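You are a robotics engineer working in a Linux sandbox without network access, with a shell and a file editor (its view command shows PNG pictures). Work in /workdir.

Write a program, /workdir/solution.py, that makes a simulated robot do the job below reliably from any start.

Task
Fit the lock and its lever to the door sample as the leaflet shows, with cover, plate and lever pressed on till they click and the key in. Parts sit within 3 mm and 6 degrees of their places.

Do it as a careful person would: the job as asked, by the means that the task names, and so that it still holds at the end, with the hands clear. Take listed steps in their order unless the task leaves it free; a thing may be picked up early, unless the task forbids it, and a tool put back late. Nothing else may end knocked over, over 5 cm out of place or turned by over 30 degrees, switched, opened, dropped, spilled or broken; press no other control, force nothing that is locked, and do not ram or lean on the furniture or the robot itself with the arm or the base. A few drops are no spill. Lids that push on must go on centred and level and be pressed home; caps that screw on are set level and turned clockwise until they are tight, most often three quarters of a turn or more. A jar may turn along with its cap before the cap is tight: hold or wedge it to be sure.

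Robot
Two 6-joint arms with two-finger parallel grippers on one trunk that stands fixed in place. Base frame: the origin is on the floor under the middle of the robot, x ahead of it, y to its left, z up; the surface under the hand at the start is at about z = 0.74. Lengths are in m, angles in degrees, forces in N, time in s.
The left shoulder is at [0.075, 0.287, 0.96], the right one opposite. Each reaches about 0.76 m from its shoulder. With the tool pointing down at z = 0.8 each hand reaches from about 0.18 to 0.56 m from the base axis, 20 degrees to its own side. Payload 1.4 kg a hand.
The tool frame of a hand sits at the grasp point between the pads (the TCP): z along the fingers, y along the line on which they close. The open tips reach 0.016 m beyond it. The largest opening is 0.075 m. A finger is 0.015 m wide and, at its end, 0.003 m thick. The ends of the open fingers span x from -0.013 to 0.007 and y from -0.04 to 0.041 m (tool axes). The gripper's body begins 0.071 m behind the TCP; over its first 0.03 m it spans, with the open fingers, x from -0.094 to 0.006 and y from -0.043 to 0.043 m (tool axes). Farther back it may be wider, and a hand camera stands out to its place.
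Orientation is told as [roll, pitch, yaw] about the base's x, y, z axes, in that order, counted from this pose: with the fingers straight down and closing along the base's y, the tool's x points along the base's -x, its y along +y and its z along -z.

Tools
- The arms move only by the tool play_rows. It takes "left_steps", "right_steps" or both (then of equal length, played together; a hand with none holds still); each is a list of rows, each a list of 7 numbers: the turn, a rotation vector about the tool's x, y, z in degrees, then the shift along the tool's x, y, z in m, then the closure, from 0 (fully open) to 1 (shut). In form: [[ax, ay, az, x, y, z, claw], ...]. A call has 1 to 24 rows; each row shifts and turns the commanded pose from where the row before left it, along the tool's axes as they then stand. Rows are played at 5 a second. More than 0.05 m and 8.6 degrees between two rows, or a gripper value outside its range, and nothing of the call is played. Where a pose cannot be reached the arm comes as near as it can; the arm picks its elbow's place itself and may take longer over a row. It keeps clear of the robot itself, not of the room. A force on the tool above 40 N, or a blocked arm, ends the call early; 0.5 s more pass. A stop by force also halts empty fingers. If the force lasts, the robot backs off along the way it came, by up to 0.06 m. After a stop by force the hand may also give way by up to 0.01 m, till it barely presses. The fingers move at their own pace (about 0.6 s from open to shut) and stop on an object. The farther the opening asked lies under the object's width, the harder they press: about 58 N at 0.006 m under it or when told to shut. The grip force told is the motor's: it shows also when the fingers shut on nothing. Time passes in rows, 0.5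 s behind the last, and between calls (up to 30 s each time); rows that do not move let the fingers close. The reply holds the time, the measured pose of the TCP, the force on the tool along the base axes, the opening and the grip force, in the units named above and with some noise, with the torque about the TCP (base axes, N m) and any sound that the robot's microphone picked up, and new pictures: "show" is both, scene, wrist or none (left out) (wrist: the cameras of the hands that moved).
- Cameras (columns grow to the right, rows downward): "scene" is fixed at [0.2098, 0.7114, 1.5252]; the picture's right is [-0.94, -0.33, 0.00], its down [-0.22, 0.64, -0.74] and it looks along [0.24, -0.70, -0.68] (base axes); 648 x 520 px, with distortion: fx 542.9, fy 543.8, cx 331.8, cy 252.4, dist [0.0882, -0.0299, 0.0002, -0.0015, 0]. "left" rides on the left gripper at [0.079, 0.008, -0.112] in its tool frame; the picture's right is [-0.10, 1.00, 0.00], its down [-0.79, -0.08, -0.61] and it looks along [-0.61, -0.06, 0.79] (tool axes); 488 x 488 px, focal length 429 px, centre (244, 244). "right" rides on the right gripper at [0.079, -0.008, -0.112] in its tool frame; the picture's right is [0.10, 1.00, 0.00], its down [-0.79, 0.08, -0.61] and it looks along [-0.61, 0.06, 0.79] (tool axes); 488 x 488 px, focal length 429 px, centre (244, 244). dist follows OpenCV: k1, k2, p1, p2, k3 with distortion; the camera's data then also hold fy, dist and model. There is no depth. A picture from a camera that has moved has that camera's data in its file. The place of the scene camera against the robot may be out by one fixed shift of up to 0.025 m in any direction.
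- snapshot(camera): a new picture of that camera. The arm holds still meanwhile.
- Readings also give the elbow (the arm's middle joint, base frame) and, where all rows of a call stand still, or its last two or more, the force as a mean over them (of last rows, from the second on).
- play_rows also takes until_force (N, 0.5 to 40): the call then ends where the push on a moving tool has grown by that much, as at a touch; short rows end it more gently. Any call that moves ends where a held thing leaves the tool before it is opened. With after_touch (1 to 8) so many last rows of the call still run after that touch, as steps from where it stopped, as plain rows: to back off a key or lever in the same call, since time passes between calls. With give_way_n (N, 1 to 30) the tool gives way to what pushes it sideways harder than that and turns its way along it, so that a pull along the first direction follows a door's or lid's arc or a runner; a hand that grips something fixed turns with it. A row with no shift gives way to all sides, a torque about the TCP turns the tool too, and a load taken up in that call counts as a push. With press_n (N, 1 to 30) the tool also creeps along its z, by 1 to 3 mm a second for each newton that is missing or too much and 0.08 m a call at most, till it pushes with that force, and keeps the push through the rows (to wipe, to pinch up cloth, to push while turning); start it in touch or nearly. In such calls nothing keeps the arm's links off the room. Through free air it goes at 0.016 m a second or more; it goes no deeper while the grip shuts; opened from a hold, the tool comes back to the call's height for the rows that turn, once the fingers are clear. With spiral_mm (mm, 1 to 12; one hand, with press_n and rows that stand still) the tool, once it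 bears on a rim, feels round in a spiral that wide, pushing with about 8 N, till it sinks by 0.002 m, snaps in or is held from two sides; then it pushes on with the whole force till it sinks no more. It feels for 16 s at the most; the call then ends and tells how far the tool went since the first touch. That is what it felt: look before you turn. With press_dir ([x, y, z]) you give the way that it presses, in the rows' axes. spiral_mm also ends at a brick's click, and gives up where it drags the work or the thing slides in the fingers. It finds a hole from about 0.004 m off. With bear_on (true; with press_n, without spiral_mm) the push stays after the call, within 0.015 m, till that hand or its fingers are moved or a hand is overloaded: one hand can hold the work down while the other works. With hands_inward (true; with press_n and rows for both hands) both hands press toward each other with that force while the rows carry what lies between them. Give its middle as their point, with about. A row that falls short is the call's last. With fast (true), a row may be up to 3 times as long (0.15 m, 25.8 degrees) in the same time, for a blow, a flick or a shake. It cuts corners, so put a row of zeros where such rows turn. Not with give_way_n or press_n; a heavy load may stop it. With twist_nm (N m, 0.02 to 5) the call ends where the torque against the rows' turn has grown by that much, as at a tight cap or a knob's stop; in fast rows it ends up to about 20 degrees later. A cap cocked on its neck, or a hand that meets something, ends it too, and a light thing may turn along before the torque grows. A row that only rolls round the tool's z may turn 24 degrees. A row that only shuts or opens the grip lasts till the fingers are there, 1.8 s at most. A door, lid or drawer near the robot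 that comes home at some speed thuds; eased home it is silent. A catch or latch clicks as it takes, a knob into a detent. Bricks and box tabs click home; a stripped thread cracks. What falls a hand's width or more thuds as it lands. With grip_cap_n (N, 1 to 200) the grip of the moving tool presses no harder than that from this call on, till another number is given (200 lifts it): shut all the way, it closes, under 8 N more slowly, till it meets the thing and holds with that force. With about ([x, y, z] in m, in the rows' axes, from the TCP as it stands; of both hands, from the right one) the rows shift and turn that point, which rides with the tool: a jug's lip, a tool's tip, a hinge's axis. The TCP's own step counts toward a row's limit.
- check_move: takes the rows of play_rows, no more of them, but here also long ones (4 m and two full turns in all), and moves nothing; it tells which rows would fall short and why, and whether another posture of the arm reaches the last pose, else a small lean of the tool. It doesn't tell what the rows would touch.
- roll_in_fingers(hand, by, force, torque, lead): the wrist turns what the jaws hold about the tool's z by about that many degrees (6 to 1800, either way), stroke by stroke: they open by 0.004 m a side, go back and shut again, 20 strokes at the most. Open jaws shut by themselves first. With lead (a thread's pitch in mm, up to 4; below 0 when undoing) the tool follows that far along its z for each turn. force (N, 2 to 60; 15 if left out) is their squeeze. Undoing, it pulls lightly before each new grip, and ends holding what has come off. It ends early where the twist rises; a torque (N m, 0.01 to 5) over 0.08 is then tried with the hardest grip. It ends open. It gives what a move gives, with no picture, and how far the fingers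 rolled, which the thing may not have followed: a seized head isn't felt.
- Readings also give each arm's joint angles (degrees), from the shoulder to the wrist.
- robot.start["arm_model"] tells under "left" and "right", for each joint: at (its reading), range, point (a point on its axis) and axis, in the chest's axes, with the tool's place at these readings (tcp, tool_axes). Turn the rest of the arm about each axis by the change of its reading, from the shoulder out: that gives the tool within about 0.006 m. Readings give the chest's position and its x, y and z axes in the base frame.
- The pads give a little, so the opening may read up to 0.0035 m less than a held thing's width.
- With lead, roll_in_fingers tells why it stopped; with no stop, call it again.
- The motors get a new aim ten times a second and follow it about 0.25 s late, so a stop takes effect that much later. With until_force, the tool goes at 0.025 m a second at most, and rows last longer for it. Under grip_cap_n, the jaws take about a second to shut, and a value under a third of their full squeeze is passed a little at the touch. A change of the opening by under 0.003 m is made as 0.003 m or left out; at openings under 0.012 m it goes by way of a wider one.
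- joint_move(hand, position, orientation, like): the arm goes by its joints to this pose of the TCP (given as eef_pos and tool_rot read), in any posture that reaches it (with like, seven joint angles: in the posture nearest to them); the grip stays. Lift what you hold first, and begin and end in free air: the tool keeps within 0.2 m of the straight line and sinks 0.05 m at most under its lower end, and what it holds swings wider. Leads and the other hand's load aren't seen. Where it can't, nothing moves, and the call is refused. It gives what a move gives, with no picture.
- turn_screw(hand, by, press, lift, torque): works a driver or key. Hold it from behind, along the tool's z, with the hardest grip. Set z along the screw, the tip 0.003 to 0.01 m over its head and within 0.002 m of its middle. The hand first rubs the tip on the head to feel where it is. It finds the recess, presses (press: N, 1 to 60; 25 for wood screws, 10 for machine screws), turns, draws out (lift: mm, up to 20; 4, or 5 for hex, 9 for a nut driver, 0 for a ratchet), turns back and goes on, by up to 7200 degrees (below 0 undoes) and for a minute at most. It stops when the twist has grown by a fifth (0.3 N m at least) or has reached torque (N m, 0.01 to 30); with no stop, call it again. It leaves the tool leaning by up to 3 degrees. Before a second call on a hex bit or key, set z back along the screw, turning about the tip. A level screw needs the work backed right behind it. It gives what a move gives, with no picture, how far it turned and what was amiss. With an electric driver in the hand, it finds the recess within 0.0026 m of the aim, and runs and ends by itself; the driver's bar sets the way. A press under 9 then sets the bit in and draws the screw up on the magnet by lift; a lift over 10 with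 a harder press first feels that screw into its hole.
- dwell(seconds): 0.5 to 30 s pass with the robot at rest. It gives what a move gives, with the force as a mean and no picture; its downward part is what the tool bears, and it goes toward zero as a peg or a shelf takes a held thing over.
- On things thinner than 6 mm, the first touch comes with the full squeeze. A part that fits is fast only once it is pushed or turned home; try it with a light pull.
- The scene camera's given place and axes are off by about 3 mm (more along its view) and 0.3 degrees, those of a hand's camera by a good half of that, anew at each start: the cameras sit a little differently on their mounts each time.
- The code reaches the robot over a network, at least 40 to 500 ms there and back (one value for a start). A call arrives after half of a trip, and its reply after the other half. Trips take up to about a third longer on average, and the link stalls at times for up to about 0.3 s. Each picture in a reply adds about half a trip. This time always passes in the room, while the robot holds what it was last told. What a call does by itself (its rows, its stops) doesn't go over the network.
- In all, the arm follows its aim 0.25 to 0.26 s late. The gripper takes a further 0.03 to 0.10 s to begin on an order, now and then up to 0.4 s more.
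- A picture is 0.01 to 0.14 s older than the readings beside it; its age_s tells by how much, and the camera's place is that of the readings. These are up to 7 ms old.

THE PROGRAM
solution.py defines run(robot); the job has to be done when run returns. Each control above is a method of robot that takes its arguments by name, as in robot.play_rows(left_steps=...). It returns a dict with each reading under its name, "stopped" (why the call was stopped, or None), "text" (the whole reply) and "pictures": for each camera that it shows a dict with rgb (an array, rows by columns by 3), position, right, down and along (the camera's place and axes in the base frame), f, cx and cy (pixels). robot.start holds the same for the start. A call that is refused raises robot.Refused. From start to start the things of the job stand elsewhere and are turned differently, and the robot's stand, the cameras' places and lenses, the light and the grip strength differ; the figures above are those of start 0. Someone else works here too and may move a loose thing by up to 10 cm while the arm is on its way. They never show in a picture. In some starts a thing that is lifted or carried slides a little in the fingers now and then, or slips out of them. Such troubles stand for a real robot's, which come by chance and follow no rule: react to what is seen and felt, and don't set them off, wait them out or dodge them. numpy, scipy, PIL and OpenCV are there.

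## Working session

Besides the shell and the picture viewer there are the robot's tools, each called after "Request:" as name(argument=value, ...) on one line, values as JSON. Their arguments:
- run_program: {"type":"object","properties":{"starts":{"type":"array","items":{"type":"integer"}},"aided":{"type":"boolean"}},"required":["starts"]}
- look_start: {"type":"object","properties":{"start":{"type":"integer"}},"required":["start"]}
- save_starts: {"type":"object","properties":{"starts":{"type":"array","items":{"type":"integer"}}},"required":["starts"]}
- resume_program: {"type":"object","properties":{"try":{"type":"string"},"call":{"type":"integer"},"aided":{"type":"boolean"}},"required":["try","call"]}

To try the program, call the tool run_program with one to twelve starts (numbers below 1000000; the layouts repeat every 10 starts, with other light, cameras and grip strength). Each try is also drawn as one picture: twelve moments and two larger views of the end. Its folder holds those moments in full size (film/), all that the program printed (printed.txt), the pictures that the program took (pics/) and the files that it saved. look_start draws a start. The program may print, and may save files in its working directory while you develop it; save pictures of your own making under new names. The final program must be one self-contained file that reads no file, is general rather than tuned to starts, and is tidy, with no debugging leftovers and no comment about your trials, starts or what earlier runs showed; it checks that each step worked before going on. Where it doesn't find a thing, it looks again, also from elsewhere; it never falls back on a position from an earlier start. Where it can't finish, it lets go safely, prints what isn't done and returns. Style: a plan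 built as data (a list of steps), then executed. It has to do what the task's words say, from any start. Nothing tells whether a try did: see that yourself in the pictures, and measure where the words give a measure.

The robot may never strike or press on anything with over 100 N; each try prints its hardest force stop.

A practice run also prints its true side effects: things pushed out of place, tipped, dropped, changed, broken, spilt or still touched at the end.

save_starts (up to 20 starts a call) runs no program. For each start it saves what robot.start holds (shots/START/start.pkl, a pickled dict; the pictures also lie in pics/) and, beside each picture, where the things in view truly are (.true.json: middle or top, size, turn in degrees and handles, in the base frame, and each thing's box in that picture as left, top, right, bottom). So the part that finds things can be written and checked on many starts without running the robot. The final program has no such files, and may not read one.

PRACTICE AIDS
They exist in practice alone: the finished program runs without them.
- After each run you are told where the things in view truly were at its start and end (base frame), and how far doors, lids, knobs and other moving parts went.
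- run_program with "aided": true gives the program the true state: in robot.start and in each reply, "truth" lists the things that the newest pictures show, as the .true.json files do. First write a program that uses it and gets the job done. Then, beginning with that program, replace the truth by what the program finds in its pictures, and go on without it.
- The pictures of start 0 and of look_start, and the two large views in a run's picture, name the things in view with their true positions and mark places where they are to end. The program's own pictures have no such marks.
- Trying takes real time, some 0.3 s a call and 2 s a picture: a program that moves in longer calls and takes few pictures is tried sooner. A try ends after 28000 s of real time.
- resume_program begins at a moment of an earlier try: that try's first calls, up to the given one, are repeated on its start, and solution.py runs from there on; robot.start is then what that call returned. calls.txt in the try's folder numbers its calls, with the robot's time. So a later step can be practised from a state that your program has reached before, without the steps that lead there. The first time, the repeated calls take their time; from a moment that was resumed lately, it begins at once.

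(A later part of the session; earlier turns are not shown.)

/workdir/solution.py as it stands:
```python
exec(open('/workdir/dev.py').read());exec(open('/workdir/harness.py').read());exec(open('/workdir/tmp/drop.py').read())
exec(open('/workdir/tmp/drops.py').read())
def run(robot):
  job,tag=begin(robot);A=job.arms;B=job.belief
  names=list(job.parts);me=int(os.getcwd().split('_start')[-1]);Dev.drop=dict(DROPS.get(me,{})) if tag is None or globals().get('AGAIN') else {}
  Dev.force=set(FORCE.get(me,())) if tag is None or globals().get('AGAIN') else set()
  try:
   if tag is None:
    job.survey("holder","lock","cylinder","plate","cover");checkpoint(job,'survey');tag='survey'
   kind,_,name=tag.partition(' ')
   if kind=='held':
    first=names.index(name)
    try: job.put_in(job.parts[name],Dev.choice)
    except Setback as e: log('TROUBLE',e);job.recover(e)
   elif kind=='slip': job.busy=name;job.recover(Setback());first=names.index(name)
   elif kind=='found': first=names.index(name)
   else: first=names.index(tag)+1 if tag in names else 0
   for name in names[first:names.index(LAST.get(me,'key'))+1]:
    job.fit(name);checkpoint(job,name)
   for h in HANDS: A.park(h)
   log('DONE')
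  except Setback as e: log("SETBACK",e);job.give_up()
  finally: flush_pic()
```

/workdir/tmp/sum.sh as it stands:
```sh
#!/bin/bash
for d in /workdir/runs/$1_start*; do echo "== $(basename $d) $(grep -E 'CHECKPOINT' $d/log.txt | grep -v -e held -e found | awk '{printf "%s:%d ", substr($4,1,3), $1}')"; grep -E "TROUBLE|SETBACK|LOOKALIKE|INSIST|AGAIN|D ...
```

Request:
run_program(starts=[126,127,128,129,130,131,132,133,134,135,136,137])

```text
start 126: the program ran to its end; ended at 522 s after 314 calls; force stops 0; side effects: none; picture: runs/074_start126/film.png
truly, at the start (base frame, m): mortise lock middle [0.589, 0.288, 0.771], turned -108.0 degrees; lock cylinder middle [0.559, -0.255, 0.774], turned 136.0 degrees; square spindle middle [0.29, -0.372, 0.791], turned -62.0 degrees; handle rose middle [0.359, -0.352, 0.769], turned -62.0 degrees; door key middle [0.354, -0.491, 0.772], turned -62.0 degrees; rose cover middle [0.39, 0.169, 0.745], turned -144.0 degrees; keyhole plate middle [0.293, -0.012, 0.744], turned -53.0 degrees; door lever middle [0.457, -0.436, 0.798], turned -62.0 degrees; fittings holder middle [0.361, -0.419, 0.768], turned -62.0 degrees
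truly, at the end (base frame, m): mortise lock middle [0.51, -0.055, 0.786], turned -90.0 degrees; lock cylinder middle [0.53, -0.105, 0.786], turned -90.0 degrees; door key middle [0.53, -0.098, 0.822], turned -90.0 degrees; rose cover middle [0.53, -0.025, 0.812], turned 174.0 degrees; keyhole plate middle [0.53, -0.105, 0.812], turned -90.0 degrees; door lever middle [0.586, -0.025, 0.846], turned -90.0 degrees; fittings holder middle [0.361, -0.42, 0.768], turned -62.0 degrees; drain grate middle [0.431, 0.485, 0.76], turned -90.0 degrees; dip tube middle [0.535, 0.482, 0.761], turned -90.0 degrees; drain frame middle [0.435, 0.615, 0.76], turned -90.0 degrees

start 127: the program ran to its end; ended at 610 s after 296 calls; force stops 0; side effects: none; picture: runs/074_start127/film.png
truly, at the start (base frame, m): mortise lock middle [0.597, 0.229, 0.771], turned -115.0 degrees; lock cylinder middle [0.347, -0.343, 0.774], turned -41.0 degrees; square spindle middle [0.46, -0.303, 0.791], turned -93.0 degrees; handle rose middle [0.529, -0.322, 0.769], turned -93.0 degrees; door key middle [0.453, -0.438, 0.772], turned -93.0 degrees; rose cover middle [0.411, -0.081, 0.745], turned 86.0 degrees; keyhole plate middle [0.449, 0.173, 0.744], turned -23.0 degrees; door lever middle [0.57, -0.444, 0.798], turned -93.0 degrees; fittings holder middle [0.496, -0.38, 0.768], turned -93.0 degrees; lock rest middle [0.605, 0.225, 0.752], turned -115.0 degrees
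truly, at the end (base frame, m): mortise lock middle [0.509, -0.105, 0.786], turned -90.0 degrees; lock cylinder middle [0.53, -0.155, 0.786], turned -90.0 degrees; square spindle middle [0.53, -0.075, 0.798], turned -90.0 degrees; handle rose middle [0.53, -0.075, 0.806], turned -90.0 degrees; door key middle [0.53, -0.147, 0.822], turned -90.0 degrees; rose cover middle [0.53, -0.075, 0.812], turned 86.0 degrees; keyhole plate middle [0.53, -0.155, 0.812], turned -90.0 degrees; door lever middle [0.586, -0.076, 0.846], turned -91.0 degrees; drain grate middle [0.431, 0.435, 0.76], turned -90.0 degrees; grate rest middle [0.431, 0.435, 0.749], turned -90.0 degrees; fittings holder middle [0.496, -0.38, 0.768], turned -93.0 degrees

start 128: the program ran to its end; ended at 631 s after 356 calls; force stops 0; side effects: none; picture: runs/074_start128/film.png
truly, at the start (base frame, m): mortise lock middle [0.615, 0.307, 0.771], turned -64.0 degrees; lock cylinder middle [0.403, -0.002, 0.774], turned -40.0 degrees; square spindle middle [0.405, -0.216, 0.791], turned -98.0 degrees; handle rose middle [0.473, -0.24, 0.769], turned -98.0 degrees; door key middle [0.387, -0.35, 0.772], turned -98.0 degrees; keyhole plate middle [0.403, 0.068, 0.744], turned -110.0 degrees; door lever middle [0.503, -0.366, 0.798], turned -98.0 degrees; fittings holder middle [0.435, -0.296, 0.768], turned -98.0 degrees; lock rest middle [0.624, 0.311, 0.752], turned -64.0 degrees
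truly, at the end (base frame, m): mortise lock middle [0.559, -0.005, 0.786], turned -90.0 degrees; lock cylinder middle [0.58, -0.055, 0.786], turned -90.0 degrees; door key middle [0.58, -0.047, 0.822], turned -90.0 degrees; rose cover middle [0.58, 0.025, 0.812], turned -21.0 degrees; keyhole plate middle [0.58, -0.055, 0.812], turned -90.0 degrees; door lever middle [0.636, 0.025, 0.846], turned -90.0 degrees; fittings holder middle [0.435, -0.296, 0.768], turned -98.0 degrees; drain grate middle [0.481, 0.535, 0.76], turned -90.0 degrees; grate rest middle [0.481, 0.535, 0.749], turned -90.0 degrees

start 129: the program ran to its end; ended at 511 s after 309 calls; force stops 0; side effects: none; picture: runs/074_start129/film.png
truly, at the start (base frame, m): mortise lock middle [0.617, 0.296, 0.771], turned -73.0 degrees; lock cylinder middle [0.466, -0.273, 0.774], turned 47.0 degrees; square spindle middle [0.42, -0.342, 0.791], turned -94.0 degrees; handle rose middle [0.489, -0.362, 0.769], turned -94.0 degrees; rose cover middle [0.346, 0.144, 0.745], turned -120.0 degrees; keyhole plate middle [0.362, 0.005, 0.744], turned -51.0 degrees; door lever middle [0.527, -0.485, 0.798], turned -94.0 degrees; fittings holder middle [0.455, -0.419, 0.768], turned -94.0 degrees
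truly, at the end (base frame, m): mortise lock middle [0.509, -0.055, 0.786], turned -90.0 degrees; lock cylinder middle [0.529, -0.106, 0.786], turned -90.0 degrees; door key middle [0.53, -0.097, 0.822], turned -90.0 degrees; rose cover middle [0.53, -0.025, 0.812], turned -166.0 degrees; keyhole plate middle [0.53, -0.105, 0.812], turned -90.0 degrees; door lever middle [0.586, -0.026, 0.846], turned -91.0 degrees; drain grate middle [0.431, 0.485, 0.76], turned -90.0 degrees; fittings holder middle [0.455, -0.42, 0.768], turned -94.0 degrees; dip tube middle [0.535, 0.482, 0.761], turned -90.0 degrees

start 130: the program ran to its end; ended at 603 s after 312 calls; force stops 0; side effects: none; picture: runs/074_start130/film.png
truly, at the start (base frame, m): mortise lock middle [0.563, 0.301, 0.771], turned -96.0 degrees; lock cylinder middle [0.272, -0.304, 0.774], turned 177.0 degrees; square spindle middle [0.561, -0.26, 0.791], turned -92.0 degrees; handle rose middle [0.631, -0.277, 0.769], turned -92.0 degrees; door key middle [0.558, -0.395, 0.772], turned -92.0 degrees; rose cover middle [0.426, 0.176, 0.745], turned -34.0 degrees; keyhole plate middle [0.38, 0.015, 0.744], turned 170.0 degrees; door lever middle [0.674, -0.398, 0.798], turned -92.0 degrees
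truly, at the end (base frame, m): mortise lock middle [0.509, -0.055, 0.786], turned -90.0 degrees; lock cylinder middle [0.53, -0.106, 0.786], turned -90.0 degrees; square spindle middle [0.53, -0.025, 0.798], turned -90.0 degrees; rose cover middle [0.53, -0.025, 0.812], turned -79.0 degrees; keyhole plate middle [0.53, -0.105, 0.812], turned -90.0 degrees; door lever middle [0.586, -0.025, 0.846], turned -90.0 degrees; drain grate middle [0.431, 0.485, 0.76], turned -90.0 degrees; grate rest middle [0.431, 0.485, 0.749], turned -90.0 degrees; dip tube middle [0.535, 0.482, 0.761], turned -90.0 degrees; lock rest middle [0.575, 0.3, 0.752], turned -95.0 degrees

start 131: the program ran to its end; ended at 725 s after 355 calls; force stops 0; side effects: none; picture: runs/074_start131/film.png
truly, at the start (base frame, m): mortise lock middle [0.623, 0.282, 0.771], turned -62.0 degrees; lock cylinder middle [0.251, -0.301, 0.774], turned -180.0 degrees; square spindle middle [0.43, -0.367, 0.791], turned -65.0 degrees; handle rose middle [0.5, -0.352, 0.769], turned -65.0 degrees; door key middle [0.487, -0.49, 0.772], turned -65.0 degrees; rose cover middle [0.338, -0.005, 0.745], turned 15.0 degrees; keyhole plate middle [0.376, 0.243, 0.744], turned 157.0 degrees; door lever middle [0.593, -0.441, 0.798], turned -65.0 degrees; fittings holder middle [0.498, -0.419, 0.768], turned -65.0 degrees
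truly, at the end (base frame, m): mortise lock middle [0.509, -0.055, 0.786], turned -90.0 degrees; lock cylinder middle [0.53, -0.105, 0.786], turned -90.0 degrees; square spindle middle [0.53, -0.025, 0.798], turned -90.0 degrees; door key middle [0.53, -0.097, 0.822], turned -90.0 degrees; rose cover middle [0.53, -0.025, 0.812], turned -14.0 degrees; keyhole plate middle [0.53, -0.105, 0.812], turned -90.0 degrees; door lever middle [0.586, -0.025, 0.846], turned -90.0 degrees; drain grate middle [0.431, 0.485, 0.76], turned -90.0 degrees; grate rest middle [0.431, 0.485, 0.749], turned -90.0 degrees; fittings holder middle [0.498, -0.419, 0.768], turned -65.0 degrees; dip tube middle [0.535, 0.482, 0.761], turned -90.0 degrees

start 132: the program ran to its end; ended at 632 s after 318 calls; force stops 0; side effects: none; picture: runs/074_start132/film.png
truly, at the start (base frame, m): mortise lock middle [0.456, 0.195, 0.771], turned -84.0 degrees; lock cylinder middle [0.672, -0.509, 0.774], turned 144.0 degrees; square spindle middle [0.379, -0.381, 0.791], turned -72.0 degrees; handle rose middle [0.45, -0.374, 0.769], turned -72.0 degrees; door key middle [0.421, -0.51, 0.772], turned -72.0 degrees; rose cover middle [0.57, 0.202, 0.745], turned -119.0 degrees; keyhole plate middle [0.354, -0.072, 0.744], turned 92.0 degrees; door lever middle [0.532, -0.473, 0.798], turned -72.0 degrees; lock rest middle [0.466, 0.196, 0.752], turned -84.0 degrees; fittings holder middle [0.44, -0.44, 0.768], turned -72.0 degrees
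truly, at the end (base frame, m): mortise lock middle [0.509, -0.105, 0.786], turned -90.0 degrees; lock cylinder middle [0.53, -0.155, 0.786], turned -90.0 degrees; square spindle middle [0.53, -0.075, 0.798], turned -90.0 degrees; door key middle [0.53, -0.147, 0.822], turned -90.0 degrees; rose cover middle [0.53, -0.075, 0.812], turned -146.0 degrees; keyhole plate middle [0.53, -0.155, 0.812], turned -90.0 degrees; door lever middle [0.586, -0.076, 0.846], turned -91.0 degrees; drain grate middle [0.431, 0.435, 0.76], turned -90.0 degrees; grate rest middle [0.431, 0.435, 0.749], turned -90.0 degrees; fittings holder middle [0.44, -0.44, 0.768], turned -72.0 degrees; drain frame middle [0.435, 0.565, 0.76], turned -90.0 degrees; dip tube middle [0.535, 0.432, 0.761], turned -90.0 degrees; trap cup middle [0.542, 0.515, 0.772], turned -90.0 degrees

start 133: the program ran to its end; ended at 708 s after 339 calls; force stops 0; side effects: none; picture: runs/074_start133/film.png
truly, at the start (base frame, m): mortise lock middle [0.61, 0.215, 0.771], turned -94.0 degrees; lock cylinder middle [0.596, -0.238, 0.774], turned -128.0 degrees; handle rose middle [0.507, -0.295, 0.769], turned -88.0 degrees; door key middle [0.441, -0.418, 0.772], turned -88.0 degrees; rose cover middle [0.458, 0.278, 0.745], turned 146.0 degrees; keyhole plate middle [0.344, -0.101, 0.744], turned -118.0 degrees; door lever middle [0.558, -0.414, 0.798], turned -88.0 degrees; fittings holder middle [0.479, -0.356, 0.768], turned -88.0 degrees; lock rest middle [0.62, 0.215, 0.752], turned -94.0 degrees
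truly, at the end (base frame, m): mortise lock middle [0.51, -0.055, 0.786], turned -90.0 degrees; lock cylinder middle [0.53, -0.105, 0.786], turned -90.0 degrees; door key middle [0.53, -0.098, 0.822], turned -90.0 degrees; rose cover middle [0.53, -0.025, 0.812], turned 72.0 degrees; keyhole plate middle [0.53, -0.105, 0.812], turned -90.0 degrees; door lever middle [0.586, -0.026, 0.846], turned -91.0 degrees; drain grate middle [0.431, 0.485, 0.76], turned -90.0 degrees; fittings holder middle [0.479, -0.357, 0.768], turned -88.0 degrees; dip tube middle [0.535, 0.482, 0.761], turned -90.0 degrees; drain frame middle [0.435, 0.615, 0.76], turned -90.0 degrees; trap cup middle [0.542, 0.565, 0.772], turned -90.0 degrees

start 134: the program ran to its end; ended at 553 s after 317 calls; force stops 0; side effects: none; picture: runs/074_start134/film.png
truly, at the start (base frame, m): mortise lock middle [0.532, 0.235, 0.771], turned -80.0 degrees; lock cylinder middle [0.661, -0.349, 0.774], turned -145.0 degrees; square spindle middle [0.398, -0.302, 0.791], turned -100.0 degrees; handle rose middle [0.464, -0.329, 0.769], turned -100.0 degrees; door key middle [0.375, -0.436, 0.772], turned -100.0 degrees; rose cover middle [0.4, 0.372, 0.745], turned -54.0 degrees; keyhole plate middle [0.396, 0.229, 0.744], turned -138.0 degrees; door lever middle [0.49, -0.455, 0.798], turned -100.0 degrees; fittings holder middle [0.425, -0.383, 0.768], turned -100.0 degrees; lock rest middle [0.542, 0.236, 0.752], turned -80.0 degrees
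truly, at the end (base frame, m): mortise lock middle [0.559, -0.055, 0.786], turned -90.0 degrees; lock cylinder middle [0.58, -0.105, 0.786], turned -89.0 degrees; square spindle middle [0.58, -0.025, 0.798], turned -90.0 degrees; door key middle [0.58, -0.098, 0.822], turned -89.0 degrees; rose cover middle [0.58, -0.025, 0.812], turned -162.0 degrees; keyhole plate middle [0.58, -0.105, 0.812], turned -90.0 degrees; door lever middle [0.636, -0.025, 0.846], turned -90.0 degrees; fittings holder middle [0.425, -0.383, 0.768], turned -100.0 degrees; drain grate middle [0.481, 0.485, 0.76], turned -90.0 degrees; grate rest middle [0.481, 0.485, 0.749], turned -90.0 degrees; lock rest middle [0.544, 0.236, 0.752], turned -80.0 degrees; drain frame middle [0.485, 0.615, 0.76], turned -90.0 degrees; dip tube middle [0.585, 0.482, 0.761], turned -90.0 degrees

start 135: the program ran to its end; ended at 527 s after 320 calls; force stops 0; side effects: none; picture: runs/074_start135/film.png
truly, at the start (base frame, m): mortise lock middle [0.653, 0.222, 0.771], turned -105.0 degrees; lock cylinder middle [0.393, -0.405, 0.774], turned 8.0 degrees; square spindle middle [0.496, -0.378, 0.791], turned -69.0 degrees; handle rose middle [0.567, -0.366, 0.769], turned -69.0 degrees; door key middle [0.545, -0.504, 0.772], turned -69.0 degrees; rose cover middle [0.465, 0.17, 0.745], turned -71.0 degrees; keyhole plate middle [0.365, 0.09, 0.744], turned -72.0 degrees; door lever middle [0.654, -0.461, 0.798], turned -69.0 degrees; fittings holder middle [0.561, -0.433, 0.768], turned -69.0 degrees
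truly, at the end (base frame, m): mortise lock middle [0.51, -0.056, 0.786], turned -90.0 degrees; lock cylinder middle [0.53, -0.106, 0.786], turned -90.0 degrees; square spindle middle [0.53, -0.026, 0.798], turned -90.0 degrees; door key middle [0.53, -0.097, 0.822], turned -90.0 degrees; rose cover middle [0.53, -0.025, 0.812], turned -93.0 degrees; keyhole plate middle [0.53, -0.105, 0.812], turned -90.0 degrees; door lever middle [0.586, -0.025, 0.846], turned -90.0 degrees; fittings holder middle [0.561, -0.433, 0.768], turned -69.0 degrees

start 136: the program ran to its end; ended at 634 s after 332 calls; force stops 0; side effects: none; picture: runs/074_start136/film.png
truly, at the start (base frame, m): mortise lock middle [0.589, 0.288, 0.771], turned -108.0 degrees; lock cylinder middle [0.559, -0.255, 0.774], turned 136.0 degrees; square spindle middle [0.29, -0.372, 0.791], turned -62.0 degrees; handle rose middle [0.359, -0.352, 0.769], turned -62.0 degrees; door key middle [0.354, -0.491, 0.772], turned -62.0 degrees; rose cover middle [0.39, 0.169, 0.745], turned -144.0 degrees; keyhole plate middle [0.293, -0.012, 0.744], turned -53.0 degrees; door lever middle [0.457, -0.436, 0.798], turned -62.0 degrees; fittings holder middle [0.361, -0.419, 0.768], turned -62.0 degrees
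truly, at the end (base frame, m): mortise lock middle [0.509, -0.055, 0.786], turned -90.0 degrees; lock cylinder middle [0.53, -0.106, 0.786], turned -90.0 degrees; door key middle [0.529, -0.098, 0.822], turned -90.0 degrees; rose cover middle [0.53, -0.025, 0.812], turned 172.0 degrees; keyhole plate middle [0.53, -0.105, 0.812], turned -90.0 degrees; door lever middle [0.586, -0.025, 0.846], turned -90.0 degrees; fittings holder middle [0.361, -0.419, 0.768], turned -62.0 degrees; drain grate middle [0.431, 0.485, 0.76], turned -90.0 degrees; grate rest middle [0.431, 0.485, 0.749], turned -90.0 degrees; dip tube middle [0.535, 0.482, 0.761], turned -90.0 degrees

start 137: the program ran to its end; ended at 535 s after 306 calls; force stops 0; side effects: none; picture: runs/074_start137/film.png
truly, at the start (base frame, m): mortise lock middle [0.597, 0.229, 0.771], turned -115.0 degrees; lock cylinder middle [0.348, -0.343, 0.774], turned -41.0 degrees; square spindle middle [0.46, -0.303, 0.791], turned -93.0 degrees; handle rose middle [0.529, -0.321, 0.769], turned -93.0 degrees; door key middle [0.453, -0.438, 0.772], turned -93.0 degrees; rose cover middle [0.411, -0.081, 0.745], turned 86.0 degrees; keyhole plate middle [0.449, 0.173, 0.744], turned -23.0 degrees; door lever middle [0.57, -0.443, 0.798], turned -93.0 degrees; fittings holder middle [0.496, -0.38, 0.768], turned -93.0 degrees; lock rest middle [0.605, 0.226, 0.752], turned -115.0 degrees; drain grate middle [0.431, 0.435, 0.76], turned -90.0 degrees
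truly, at the end (base frame, m): mortise lock middle [0.509, -0.105, 0.786], turned -90.0 degrees; lock cylinder middle [0.53, -0.155, 0.786], turned -90.0 degrees; door key middle [0.53, -0.147, 0.822], turned -90.0 degrees; rose cover middle [0.53, -0.075, 0.812], turned 85.0 degrees; keyhole plate middle [0.53, -0.155, 0.812], turned -90.0 degrees; door lever middle [0.586, -0.075, 0.846], turned -90.0 degrees; drain grate middle [0.431, 0.435, 0.76], turned -90.0 degrees; grate rest middle [0.431, 0.435, 0.749], turned -90.0 degrees; fittings holder middle [0.496, -0.38, 0.768], turned -93.0 degrees; dip tube middle [0.535, 0.432, 0.761], turned -90.0 degrees; trap cup middle [0.542, 0.515, 0.772], turned -90.0 degrees
```

```bash
cd /workdir; bash tmp/sum.sh 074 6 120; grep -h straighten runs/074*/log.txt | awk '{printf "%.1f ", $3}'
```

```text
== 074_start126 sur:74 loc:138 cyl:201 spi:254 ros:306 cov:353 pla:397 lev:459 key:517 
478.7 excess 1.0583005297801888
522.2 DONE
== 074_start127 sur:72 loc:156 cyl:219 spi:278 ros:341 cov:408 pla:475 lev:540 key:604 
609.4 DONE
== 074_start128 sur:76 loc:183 cyl:253 spi:308 ros:361 cov:448 pla:511 lev:574 key:625 
439.2 CALL 237 F [-2.1, 1.5, -0.1] heard: snap | stopped in row 11 (left hand): the arm was blocked
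630.9 DONE
== 074_start129 sur:80 loc:145 cyl:202 spi:251 ros:296 cov:347 pla:391 lev:458 key:506 
511.4 DONE
== 074_start130 sur:78 loc:148 cyl:271 spi:319 ros:368 cov:425 pla:487 lev:546 key:598 
173.8 TROUBLE the cylinder slipped out of the fingers
206.9 HUNT cylinder [ 270. -302.6 34.1] [ 0. -0. 10.] merit 196 q 0.74 clear 3 afloat 0.1 proof 2.2 None
602.7 DONE
== 074_start131 sur:194 loc:264 cyl:325 spi:377 ros:431 cov:485 pla:596 lev:665 key:720 
725.3 DONE
== 074_start132 sur:107 loc:183 cyl:249 spi:307 ros:363 cov:431 pla:509 lev:577 key:627 
632.0 DONE
== 074_start133 sur:109 loc:187 cyl:266 spi:325 ros:388 cov:468 pla:536 lev:628 key:703 
708.1 DONE
== 074_start134 sur:77 loc:139 cyl:204 spi:257 ros:307 cov:372 pla:436 lev:499 key:547 
552.8 DONE
== 074_start135 sur:61 loc:125 cyl:182 spi:245 ros:291 cov:350 pla:412 lev:476 key:521 
526.8 DONE
== 074_start136 sur:71 loc:155 cyl:224 spi:286 ros:340 cov:396 pla:510 lev:570 key:629 
417.4 TROUBLE the plate slipped out of the fingers
442.1 HUNT plate [299.6 -10.5 3.3] [ 0.1 0.1 10. ] merit 190 q 0.81 clear 3 afloat -1.1 proof 1.0 None
634.2 DONE
== 074_start137 sur:66 loc:137 cyl:196 spi:250 ros:301 cov:357 pla:410 lev:480 key:530 
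498.4 excess 1.021814933376652
534.8 DONE
0.1 0.7 0.4 0.5 0.3 -0.3 0.6 0.0 0.3 -0.4 -0.3 -0.4 
```

View /workdir/runs/074_start130/film.png

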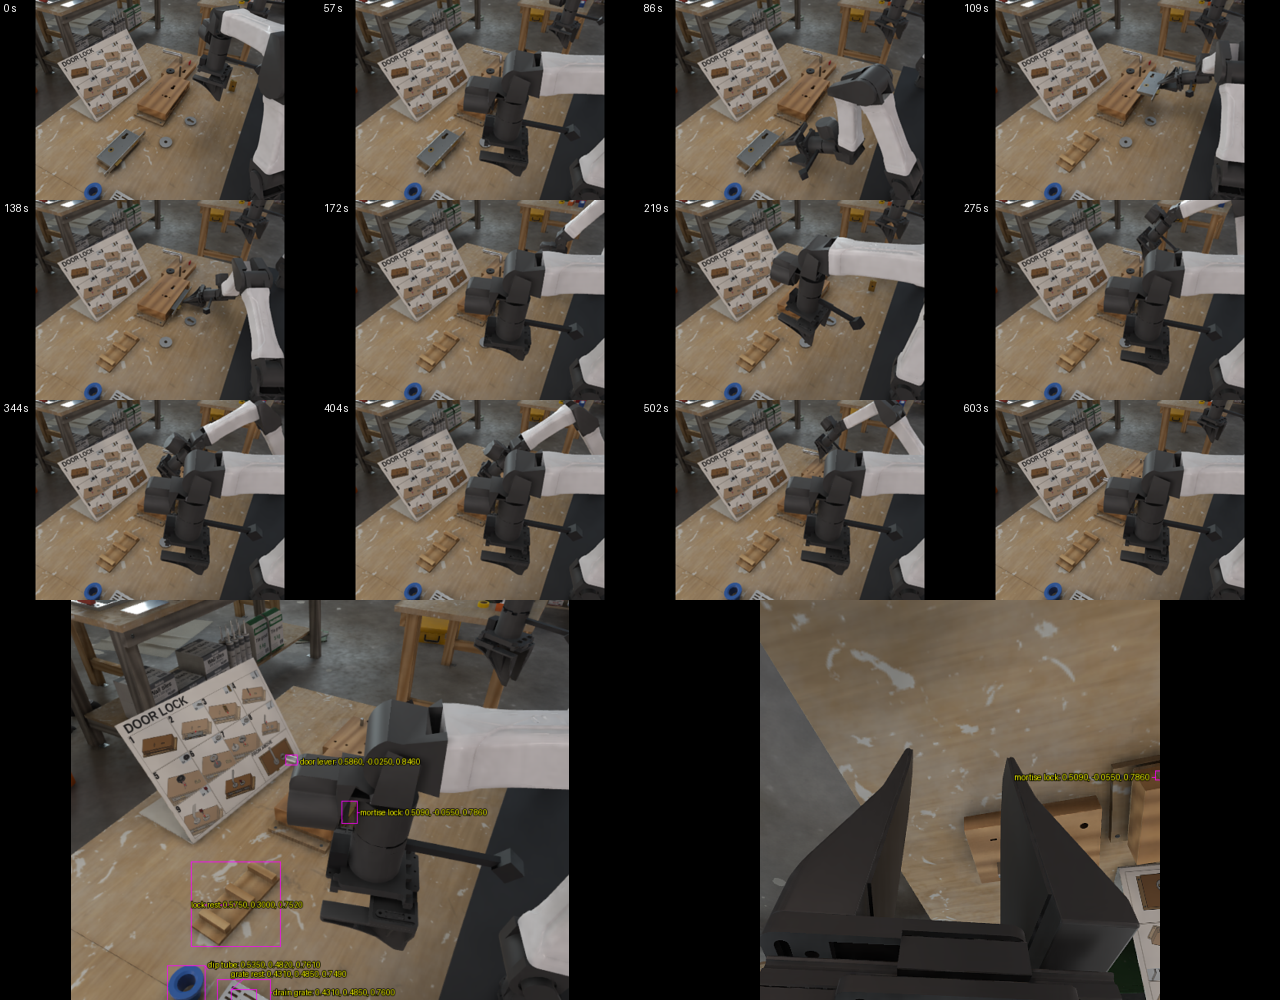

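```bash
cd /workdir; awk '/CHECKPOINT/{exit} {print}' runs/074_start131/log.txt | grep NEW | awk '{printf "%s%s %s %s; ", $3,$4,$5,$6}' | fold -w 220; echo; tail -12 runs/074_start130/log.txt | cut -c1-120
```

```text
1r lock 0.59/321/0.67; 1r plate 0.68/169/0.69; 4r holder 0.68/221/0.72; 5r cover 0.69/137/0.79; 8l lock 0.72/482/0.81; 9l plate 0.77/167/0.88; 17r cylinder 0.54/157/0.56; 19r cylinder 0.61/213/0.87; 
580.9   settle [-2.   0.5 -1.4] [-0.1 -0.1  0. ]
582.0   settle [-0.1  0.  -0.4] [-0.1 -0.1  0. ]
583.8   off [ 0.5 -0.4 23.7] [-0.1 -0.3 -0. ]
586.0   off [ 0.7 -0.4  7.5] [-0.1 -0.2 -0.2]
587.9   off [ 1.2 -0.2 -0.6] [-0.1 -0.4 -0.2]
587.9   bear [ 0.8 -0.1 -0.6]
596.2   pic 77 r door 0.76/49 s0 [ 0.3 -0.1  0.3  0.  -0.   0. ]
596.2   pic 77 r key 0.87/102 s3 [ 1.4  0.2 -1.7  0.  -0.6  0.8]
596.2   off [ 0.4  0.2 -0.7] [ 0.  -0.3  0.7]
598.1 CALL 311 dwell {'seconds': 0.5} F [0.0, 0.1, 0.2] 
598.1 CHECKPOINT 311 key
602.7 DONE
```

```bash
cd /workdir; cat src/e_belief.py; cat dev.py
```

```text
# ---------------------------------------------------------------- arms and beliefs

HANDS = ("left", "right")
TABLE = 0.74
STIFFNESS = np.array([80, 80, 80, 10, 10, 10.0])
FLEX = 1 / 12


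def partner(hand):
    return HANDS[hand == "left"]


def read_pose(reply, hand):
    axes = Rotation.from_euler("xyz", reply[hand + "_tool_rot"], degrees=True).as_matrix()
    return pose(reply[hand + "_eef_pos"], axes @ np.diag([-1.0, 1, -1]))


def camera_pose(data):
    return pose(data["position"], Rotation.from_matrix(np.c_[data["right"], data["down"], data["along"]]).as_matrix())


class Chain:
    """An arm's geometry: a swivel, three parallel joints, and two wrist joints whose axes meet."""

    def __init__(self, start, hand):
        model, moving = start["arm_model"][hand], [0, 1, 3, 4, 5, 6]
        at, points, axes = (np.array(model[key], float)[moving] for key in ("at", "point", "axis"))
        self.limits = np.array(model["range"], float)[moving]
        self.limits[0] = np.sort(-axes[0, 2] * self.limits[0])
        self.base = start["chest position"] + np.r_[points[0, :2], points[1, 2]]
        self.shoulder = np.linalg.norm(points[1, :2] - points[0, :2])
        wrist = points[4] + axes[4] * ((points[5] - points[4]) @ axes[4])
        self.lengths = np.linalg.norm(np.diff([*points[1:4], wrist], axis=0), axis=1)
        forearm = (points[3] - points[2]) @ turn(Z, axes[0, 2] * at[0])
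        self.bend = np.degrees(np.arctan2(forearm[0], forearm[2])) - at[1] - at[2]
        self.tip = np.array(model["tool_axes"]) @ (model["tcp"] - wrist)

    def links(self, q):
        """The tool's pose, and for each joint a point on its axis and that axis."""
        swivel = turn(Z, -q[0])
        angles = np.radians(np.cumsum(q[1:4]) + (0, self.bend, 0))
        steps = self.lengths[:, None] * (np.sin(angles)[:, None] * swivel[:, 0] + np.cos(angles)[:, None] * Z)
        points = self.base + np.cumsum([0 * Z, self.shoulder * swivel[:, 0], *steps, 0 * Z], axis=0)
        pitched = swivel @ rot(Y * angles[2])
        axes = pitched @ turn(X, 90 - q[4]) @ turn(Z, -q[5])
        lines = np.array([-Z, *[swivel[:, 1]] * 3, -pitched[:, 0], -axes[:, 2]])
        return pose(points[5] + axes @ self.tip, axes), points, lines

    def tool(self, q):
        return self.links(q)[0]

    def own_weight(self, q):
        """The torques that the arm's own weight puts on its joints."""
        tool, points, lines = self.links(q)
        middles = [*(points[1:4] + points[2:5]) / 2, carry(tool, (-0.03, 0, -0.1))]
        return sum(np.cross(lines, middle - points) @ -Z * weight * (np.arange(6) < joints)
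                   for middle, weight, joints in zip(middles, (9.8, 8.8, 4.9, 8.8), (2, 3, 4, 6)))

    def slopes(self, q):
        """How the tool shifts and turns in its own frame per radian of each joint."""
        tool, points, lines = self.links(q)
        return np.c_[np.cross(lines, tool[:3, 3] - points) @ tool[:3, :3], lines @ tool[:3, :3]].T

    def joints(self, tool):
        """The joint angles for a tool pose, or for many. Out of reach, the elbow's angle lies below its range."""
        x, y, z = (tool[..., :3, 3] - tool[..., :3, :3] @ self.tip - self.base).T
        swivel, columns = -np.arctan2(y, x), tool[..., :3, :3].T
        ahead = np.cos(swivel) * columns[:, 0] - np.sin(swivel) * columns[:, 1]
        aside = np.sin(swivel) * columns[:, 0] + np.cos(swivel) * columns[:, 1]
        pitch = np.arctan2(ahead[2], columns[2, 2]) % (2 * np.pi)
        out = np.hypot(x, y) - self.shoulder - self.lengths[2] * np.sin(pitch)
        up = z - self.lengths[2] * np.cos(pitch)
        upper, lower = self.lengths[:2]
        cosine = (out ** 2 + up ** 2 - upper ** 2 - lower ** 2) / (2 * upper * lower)
        elbow = np.arccos(np.clip(cosine, -1, 1)) - 10 * np.maximum(cosine - 1, 0) - (cosine > 1)
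        lift = np.arctan2(out, up) - np.arctan2(lower * np.sin(elbow), upper + lower * np.cos(elbow))
        side, roll = np.arcsin(np.clip(aside[2], -1, 1)), -np.arctan2(aside[0], aside[1])
        return np.degrees([swivel, lift, elbow, pitch - lift - elbow, side, roll]).T + (0, 0, -self.bend, self.bend, 90, 0)

    def margin(self, q):
        """Degrees left to the nearest joint limit; a nearly straight elbow counts as one."""
        nearest = np.minimum(q - self.limits[:, 0], self.limits[:, 1] - q).min(-1)
        return np.minimum(nearest, (q[..., 2] + self.bend - 22) / 2)


def adjoint(a):
    """Carries a small shift and turn from the frame `a` to the frame that it is given in."""
    result = np.kron(np.eye(2), a[:3, :3])
    result[:3, 3:] = np.cross(a[:3, 3], a[:3, :3].T).T
    return result


class Belief:
    """A Kalman filter over the arms' errors and a tree of poses: cameras and things hang on parents.

    Each arm has a lasting error per joint and a passing one, which fades as the arm moves. Beyond
    what the motors read, the links have backlash and flex by a share of what the motors give.
    """

    LASTING = np.radians([1.0, 1.5, 1.5, 2.5, 2.5, 2.5])
    PASSING = np.radians([0.07, 0.07, 0.08, 0.13, 0.13, 0.13])
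    BACKLASH = np.array([0.12, 0.02, 0, 0, 0.05, 0.02])

    def __init__(self, start):
        self.chains = {hand: Chain(start, hand) for hand in HANDS}
        self.q, self.errors, self.mounts, self.parent, self.local, self.slot = {}, {}, {}, {}, {}, {}
        self.cov = np.zeros((0, 0))
        self.give = {hand: np.zeros(6) for hand in HANDS}
        for hand in HANDS:
            self.q[hand] = self.chains[hand].joints(read_pose(start, hand))
            self.errors[hand] = np.zeros(12)
            self.extend(hand, np.diag(np.r_[self.LASTING, self.PASSING] ** 2))
            self.mounts[hand] = inv(read_pose(start, hand)) @ camera_pose(start["pictures"][hand])
            self.put(hand + " camera", hand, self.mounts[hand], spread((1.6, 1.6, 3), 0.2))

    def extend(self, name, cov):
        self.slot[name] = slice(len(self.cov), len(self.cov) + len(cov))
        self.cov = np.pad(self.cov, (0, len(cov)))
        self.cov[self.slot[name], self.slot[name]] = cov

    def put(self, name, parent, local, cov):
        """Forgets what was known of a thing and sets it anew."""
        if name not in self.slot:
            self.extend(name, cov)
        rows = self.slot[name]
        self.cov[rows], self.cov[:, rows] = 0, 0
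        self.cov[rows, rows] = cov
        self.parent[name], self.local[name] = parent, local

    def loosen(self, name, cov):
        self.cov[self.slot[name], self.slot[name]] += cov

    def hang(self, name, parent):
        """Gives a thing another parent where it stands."""
        self.local[name], slopes = self.between(parent, name)
        change = np.eye(len(self.cov))
        change[self.slot[name]] = slopes
        self.cov = change @ self.cov @ change.T
        self.parent[name] = parent

    def moved(self, hand, read, trail=0.0):
        """Takes in a new reading of the tool's pose; `trail` tells from which side the joints came."""
        q, before = self.chains[hand].joints(read), self.q[hand]
        q = np.clip(np.where(np.abs(q - before) > 1, q - trail, before), q - self.BACKLASH, q + self.BACKLASH)
        way = np.abs(q - before).max()
        keep = np.exp(-(way / 25) ** 0.7) if way > 0.1 else 1.0
        scale = np.ones(len(self.cov))
        scale[self.slot[hand]][6:] = keep
        self.cov *= np.outer(scale, scale)
        self.loosen(hand, np.diag(np.r_[self.PASSING ** 2 * way / 400, self.PASSING ** 2 * (1 - keep ** 2)]))
        self.errors[hand][6:] *= keep
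        self.q[hand] = q

    def offsets(self, hand, q):
        """True less read joint angles in degrees, for an unloaded arm at about these joints."""
        return np.degrees(self.errors[hand][:6] + self.errors[hand][6:] + FLEX * self.chains[hand].own_weight(q) / STIFFNESS)

    def joints(self, hand):
        return self.q[hand] + self.offsets(hand, self.q[hand]) - FLEX * self.give[hand]

    def place(self, name):
        if name in HANDS:
            return self.chains[name].tool(self.joints(name))
        return np.eye(4) if name == "room" else self.place(self.parent[name]) @ self.local[name]

    def slopes(self, name):
        result = np.zeros((6, len(self.cov)))
        if name in HANDS:
            result[:, self.slot[name]] = np.tile(self.chains[name].slopes(self.joints(name)), 2)
        elif name != "room":
            result = adjoint(inv(self.local[name])) @ self.slopes(self.parent[name])
            result[:, self.slot[name]] += np.eye(6)
        return result

    def between(self, frame, name):
        """A thing's pose in another's frame, and its slopes with respect to the filter's state."""
        place = inv(self.place(frame)) @ self.place(name)
        return place, self.slopes(name) - adjoint(inv(place)) @ self.slopes(frame)

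    def expect(self, frame, name):
        place, slopes = self.between(frame, name)
        return place, slopes @ self.cov @ slopes.T

    def learn(self, frame, name, place, information, pull=np.zeros(6)):
        """Takes in a measured pose of a thing in a frame; `pull` is the evidence's slope at that pose."""
        total = np.zeros(len(self.cov))
        for _ in range(3):
            now, slopes = self.between(frame, name)
            gain = self.cov @ slopes.T @ np.linalg.inv(np.eye(6) + information @ slopes @ self.cov @ slopes.T)
            step = gain @ (pull + information @ (six_of(inv(now) @ place) + slopes @ total)) - total
            total += step
            for key, rows in self.slot.items():
                if key in HANDS:
                    self.errors[key] += step[rows]
                else:
                    self.local[key] = self.local[key] @ nudge(step[rows])
        self.cov -= gain @ information @ slopes @ self.cov
        self.cov = (self.cov + self.cov.T) / 2

    def surprise(self, frame, name, fit):
        """The squared number of standard deviations by which a fit departs from what was expected."""
        now, cov = self.expect(frame, name)
        pull = fit.pull + fit.information @ six_of(inv(now) @ fit.place)
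        information = fit.information + np.linalg.inv(spread(300, 100))
        return pull @ np.linalg.solve(information + information @ cov @ information, pull)
import glob,pickle,sys,json,time
for _f in sorted(glob.glob('/workdir/src/*.py')): exec(compile(open(_f).read(),_f,'exec'))
sys.path.insert(0,'/workdir');import mont
np.set_printoptions(precision=2,suppress=True,linewidth=200)
def draw(pic,items,k=2,crop=None,gamma=1.0):
    im=cv2.resize((((pic.rgb[:,:,::-1]/255.)**gamma)*255).astype('u1'),None,fx=k,fy=k,interpolation=cv2.INTER_CUBIC);U=[]
    for it in items:
        P,u,n,sh=pic.project(it[0],it[1],it[2] if len(it)>2 else ())
        if not len(u): continue
        o,s=pic.crossings(u,n,sh,3);g=(s*np.exp(-.5*(o/.7)**2)).max(1);U.append(u)
        for a,gg in zip(u,g): cv2.circle(im,tuple(((a+.5)*k*8-4).astype(int)),8,(0,255,0) if gg>.4 else (0,0,255),-1,cv2.LINE_AA,3)
    if crop:
        c=((U[0].min(0)+U[0].max(0))/2*k).astype(int) if U else np.array([244*k,200*k]);x0=np.clip(c[0]-crop[0]//2,0,488*k-crop[0]);y0=np.clip(c[1]-crop[1]//2,0,488*k-crop[1])
        return im[y0:y0+crop[1],x0:x0+crop[0]]
    return im
def truth(s):
    d={}
    for ss in (s%10,s%10+10):
      for c in ['scene','left','right']:
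        for t in json.load(open(f'/workdir/shots/{ss}/pics/000_{c}.true.json'))['things']: d[t['name']]=t
    return d
```

```bash
cd /workdir && ls && wc -l src/*.py && cat build.py && cat head.txt && cat tmp/drops.py
```

```text
__pycache__
build.py
dev.py
harness.py
head.txt
kin.py
mont.py
pics
plot.py
resume.txt
resume_full.txt
runs
shots
solution.py
src
start0
tmp
    92 src/a_geom.py
   195 src/b_shape.py
   229 src/c_models.py
   225 src/d_vision.py
   207 src/e_belief.py
   140 src/f_eyes.py
   324 src/g_arms.py
   103 src/h_parts.py
   285 src/h_search_fallen.py
   228 src/i_search.py
   298 src/j_plan.py
   564 src/k_job.py
    29 src/z_main.py
  2919 total
import glob,re,ast
s=open('/workdir/head.txt').read()+''.join(open(f).read() for f in sorted(glob.glob('/workdir/src/*.py')))
s=re.sub(r'\n\ndef (note|mark)\(\*what\):\n    pass\n','',s)
s=re.sub(r'(?m)^ *(note|mark)\(.*\n','',s)
s=re.sub(r' as trouble:\n(?!.*trouble)',':\n',s)
ast.parse(s);open('/workdir/solution.py','w').write(s)
print(len(s.splitlines()),'lines; longest',max(map(len,s.splitlines())))
"""Fits a mortise lock, its cylinder, spindle, rose, cover, keyhole plate, lever and key to a door sample.

The things are found by drawing their shapes onto the hand cameras' pictures. A Kalman filter keeps
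their poses together with the arms' errors. The steps of the job are listed in PLAN at the end.
"""

DROPS={};FORCE={};LAST={}
```

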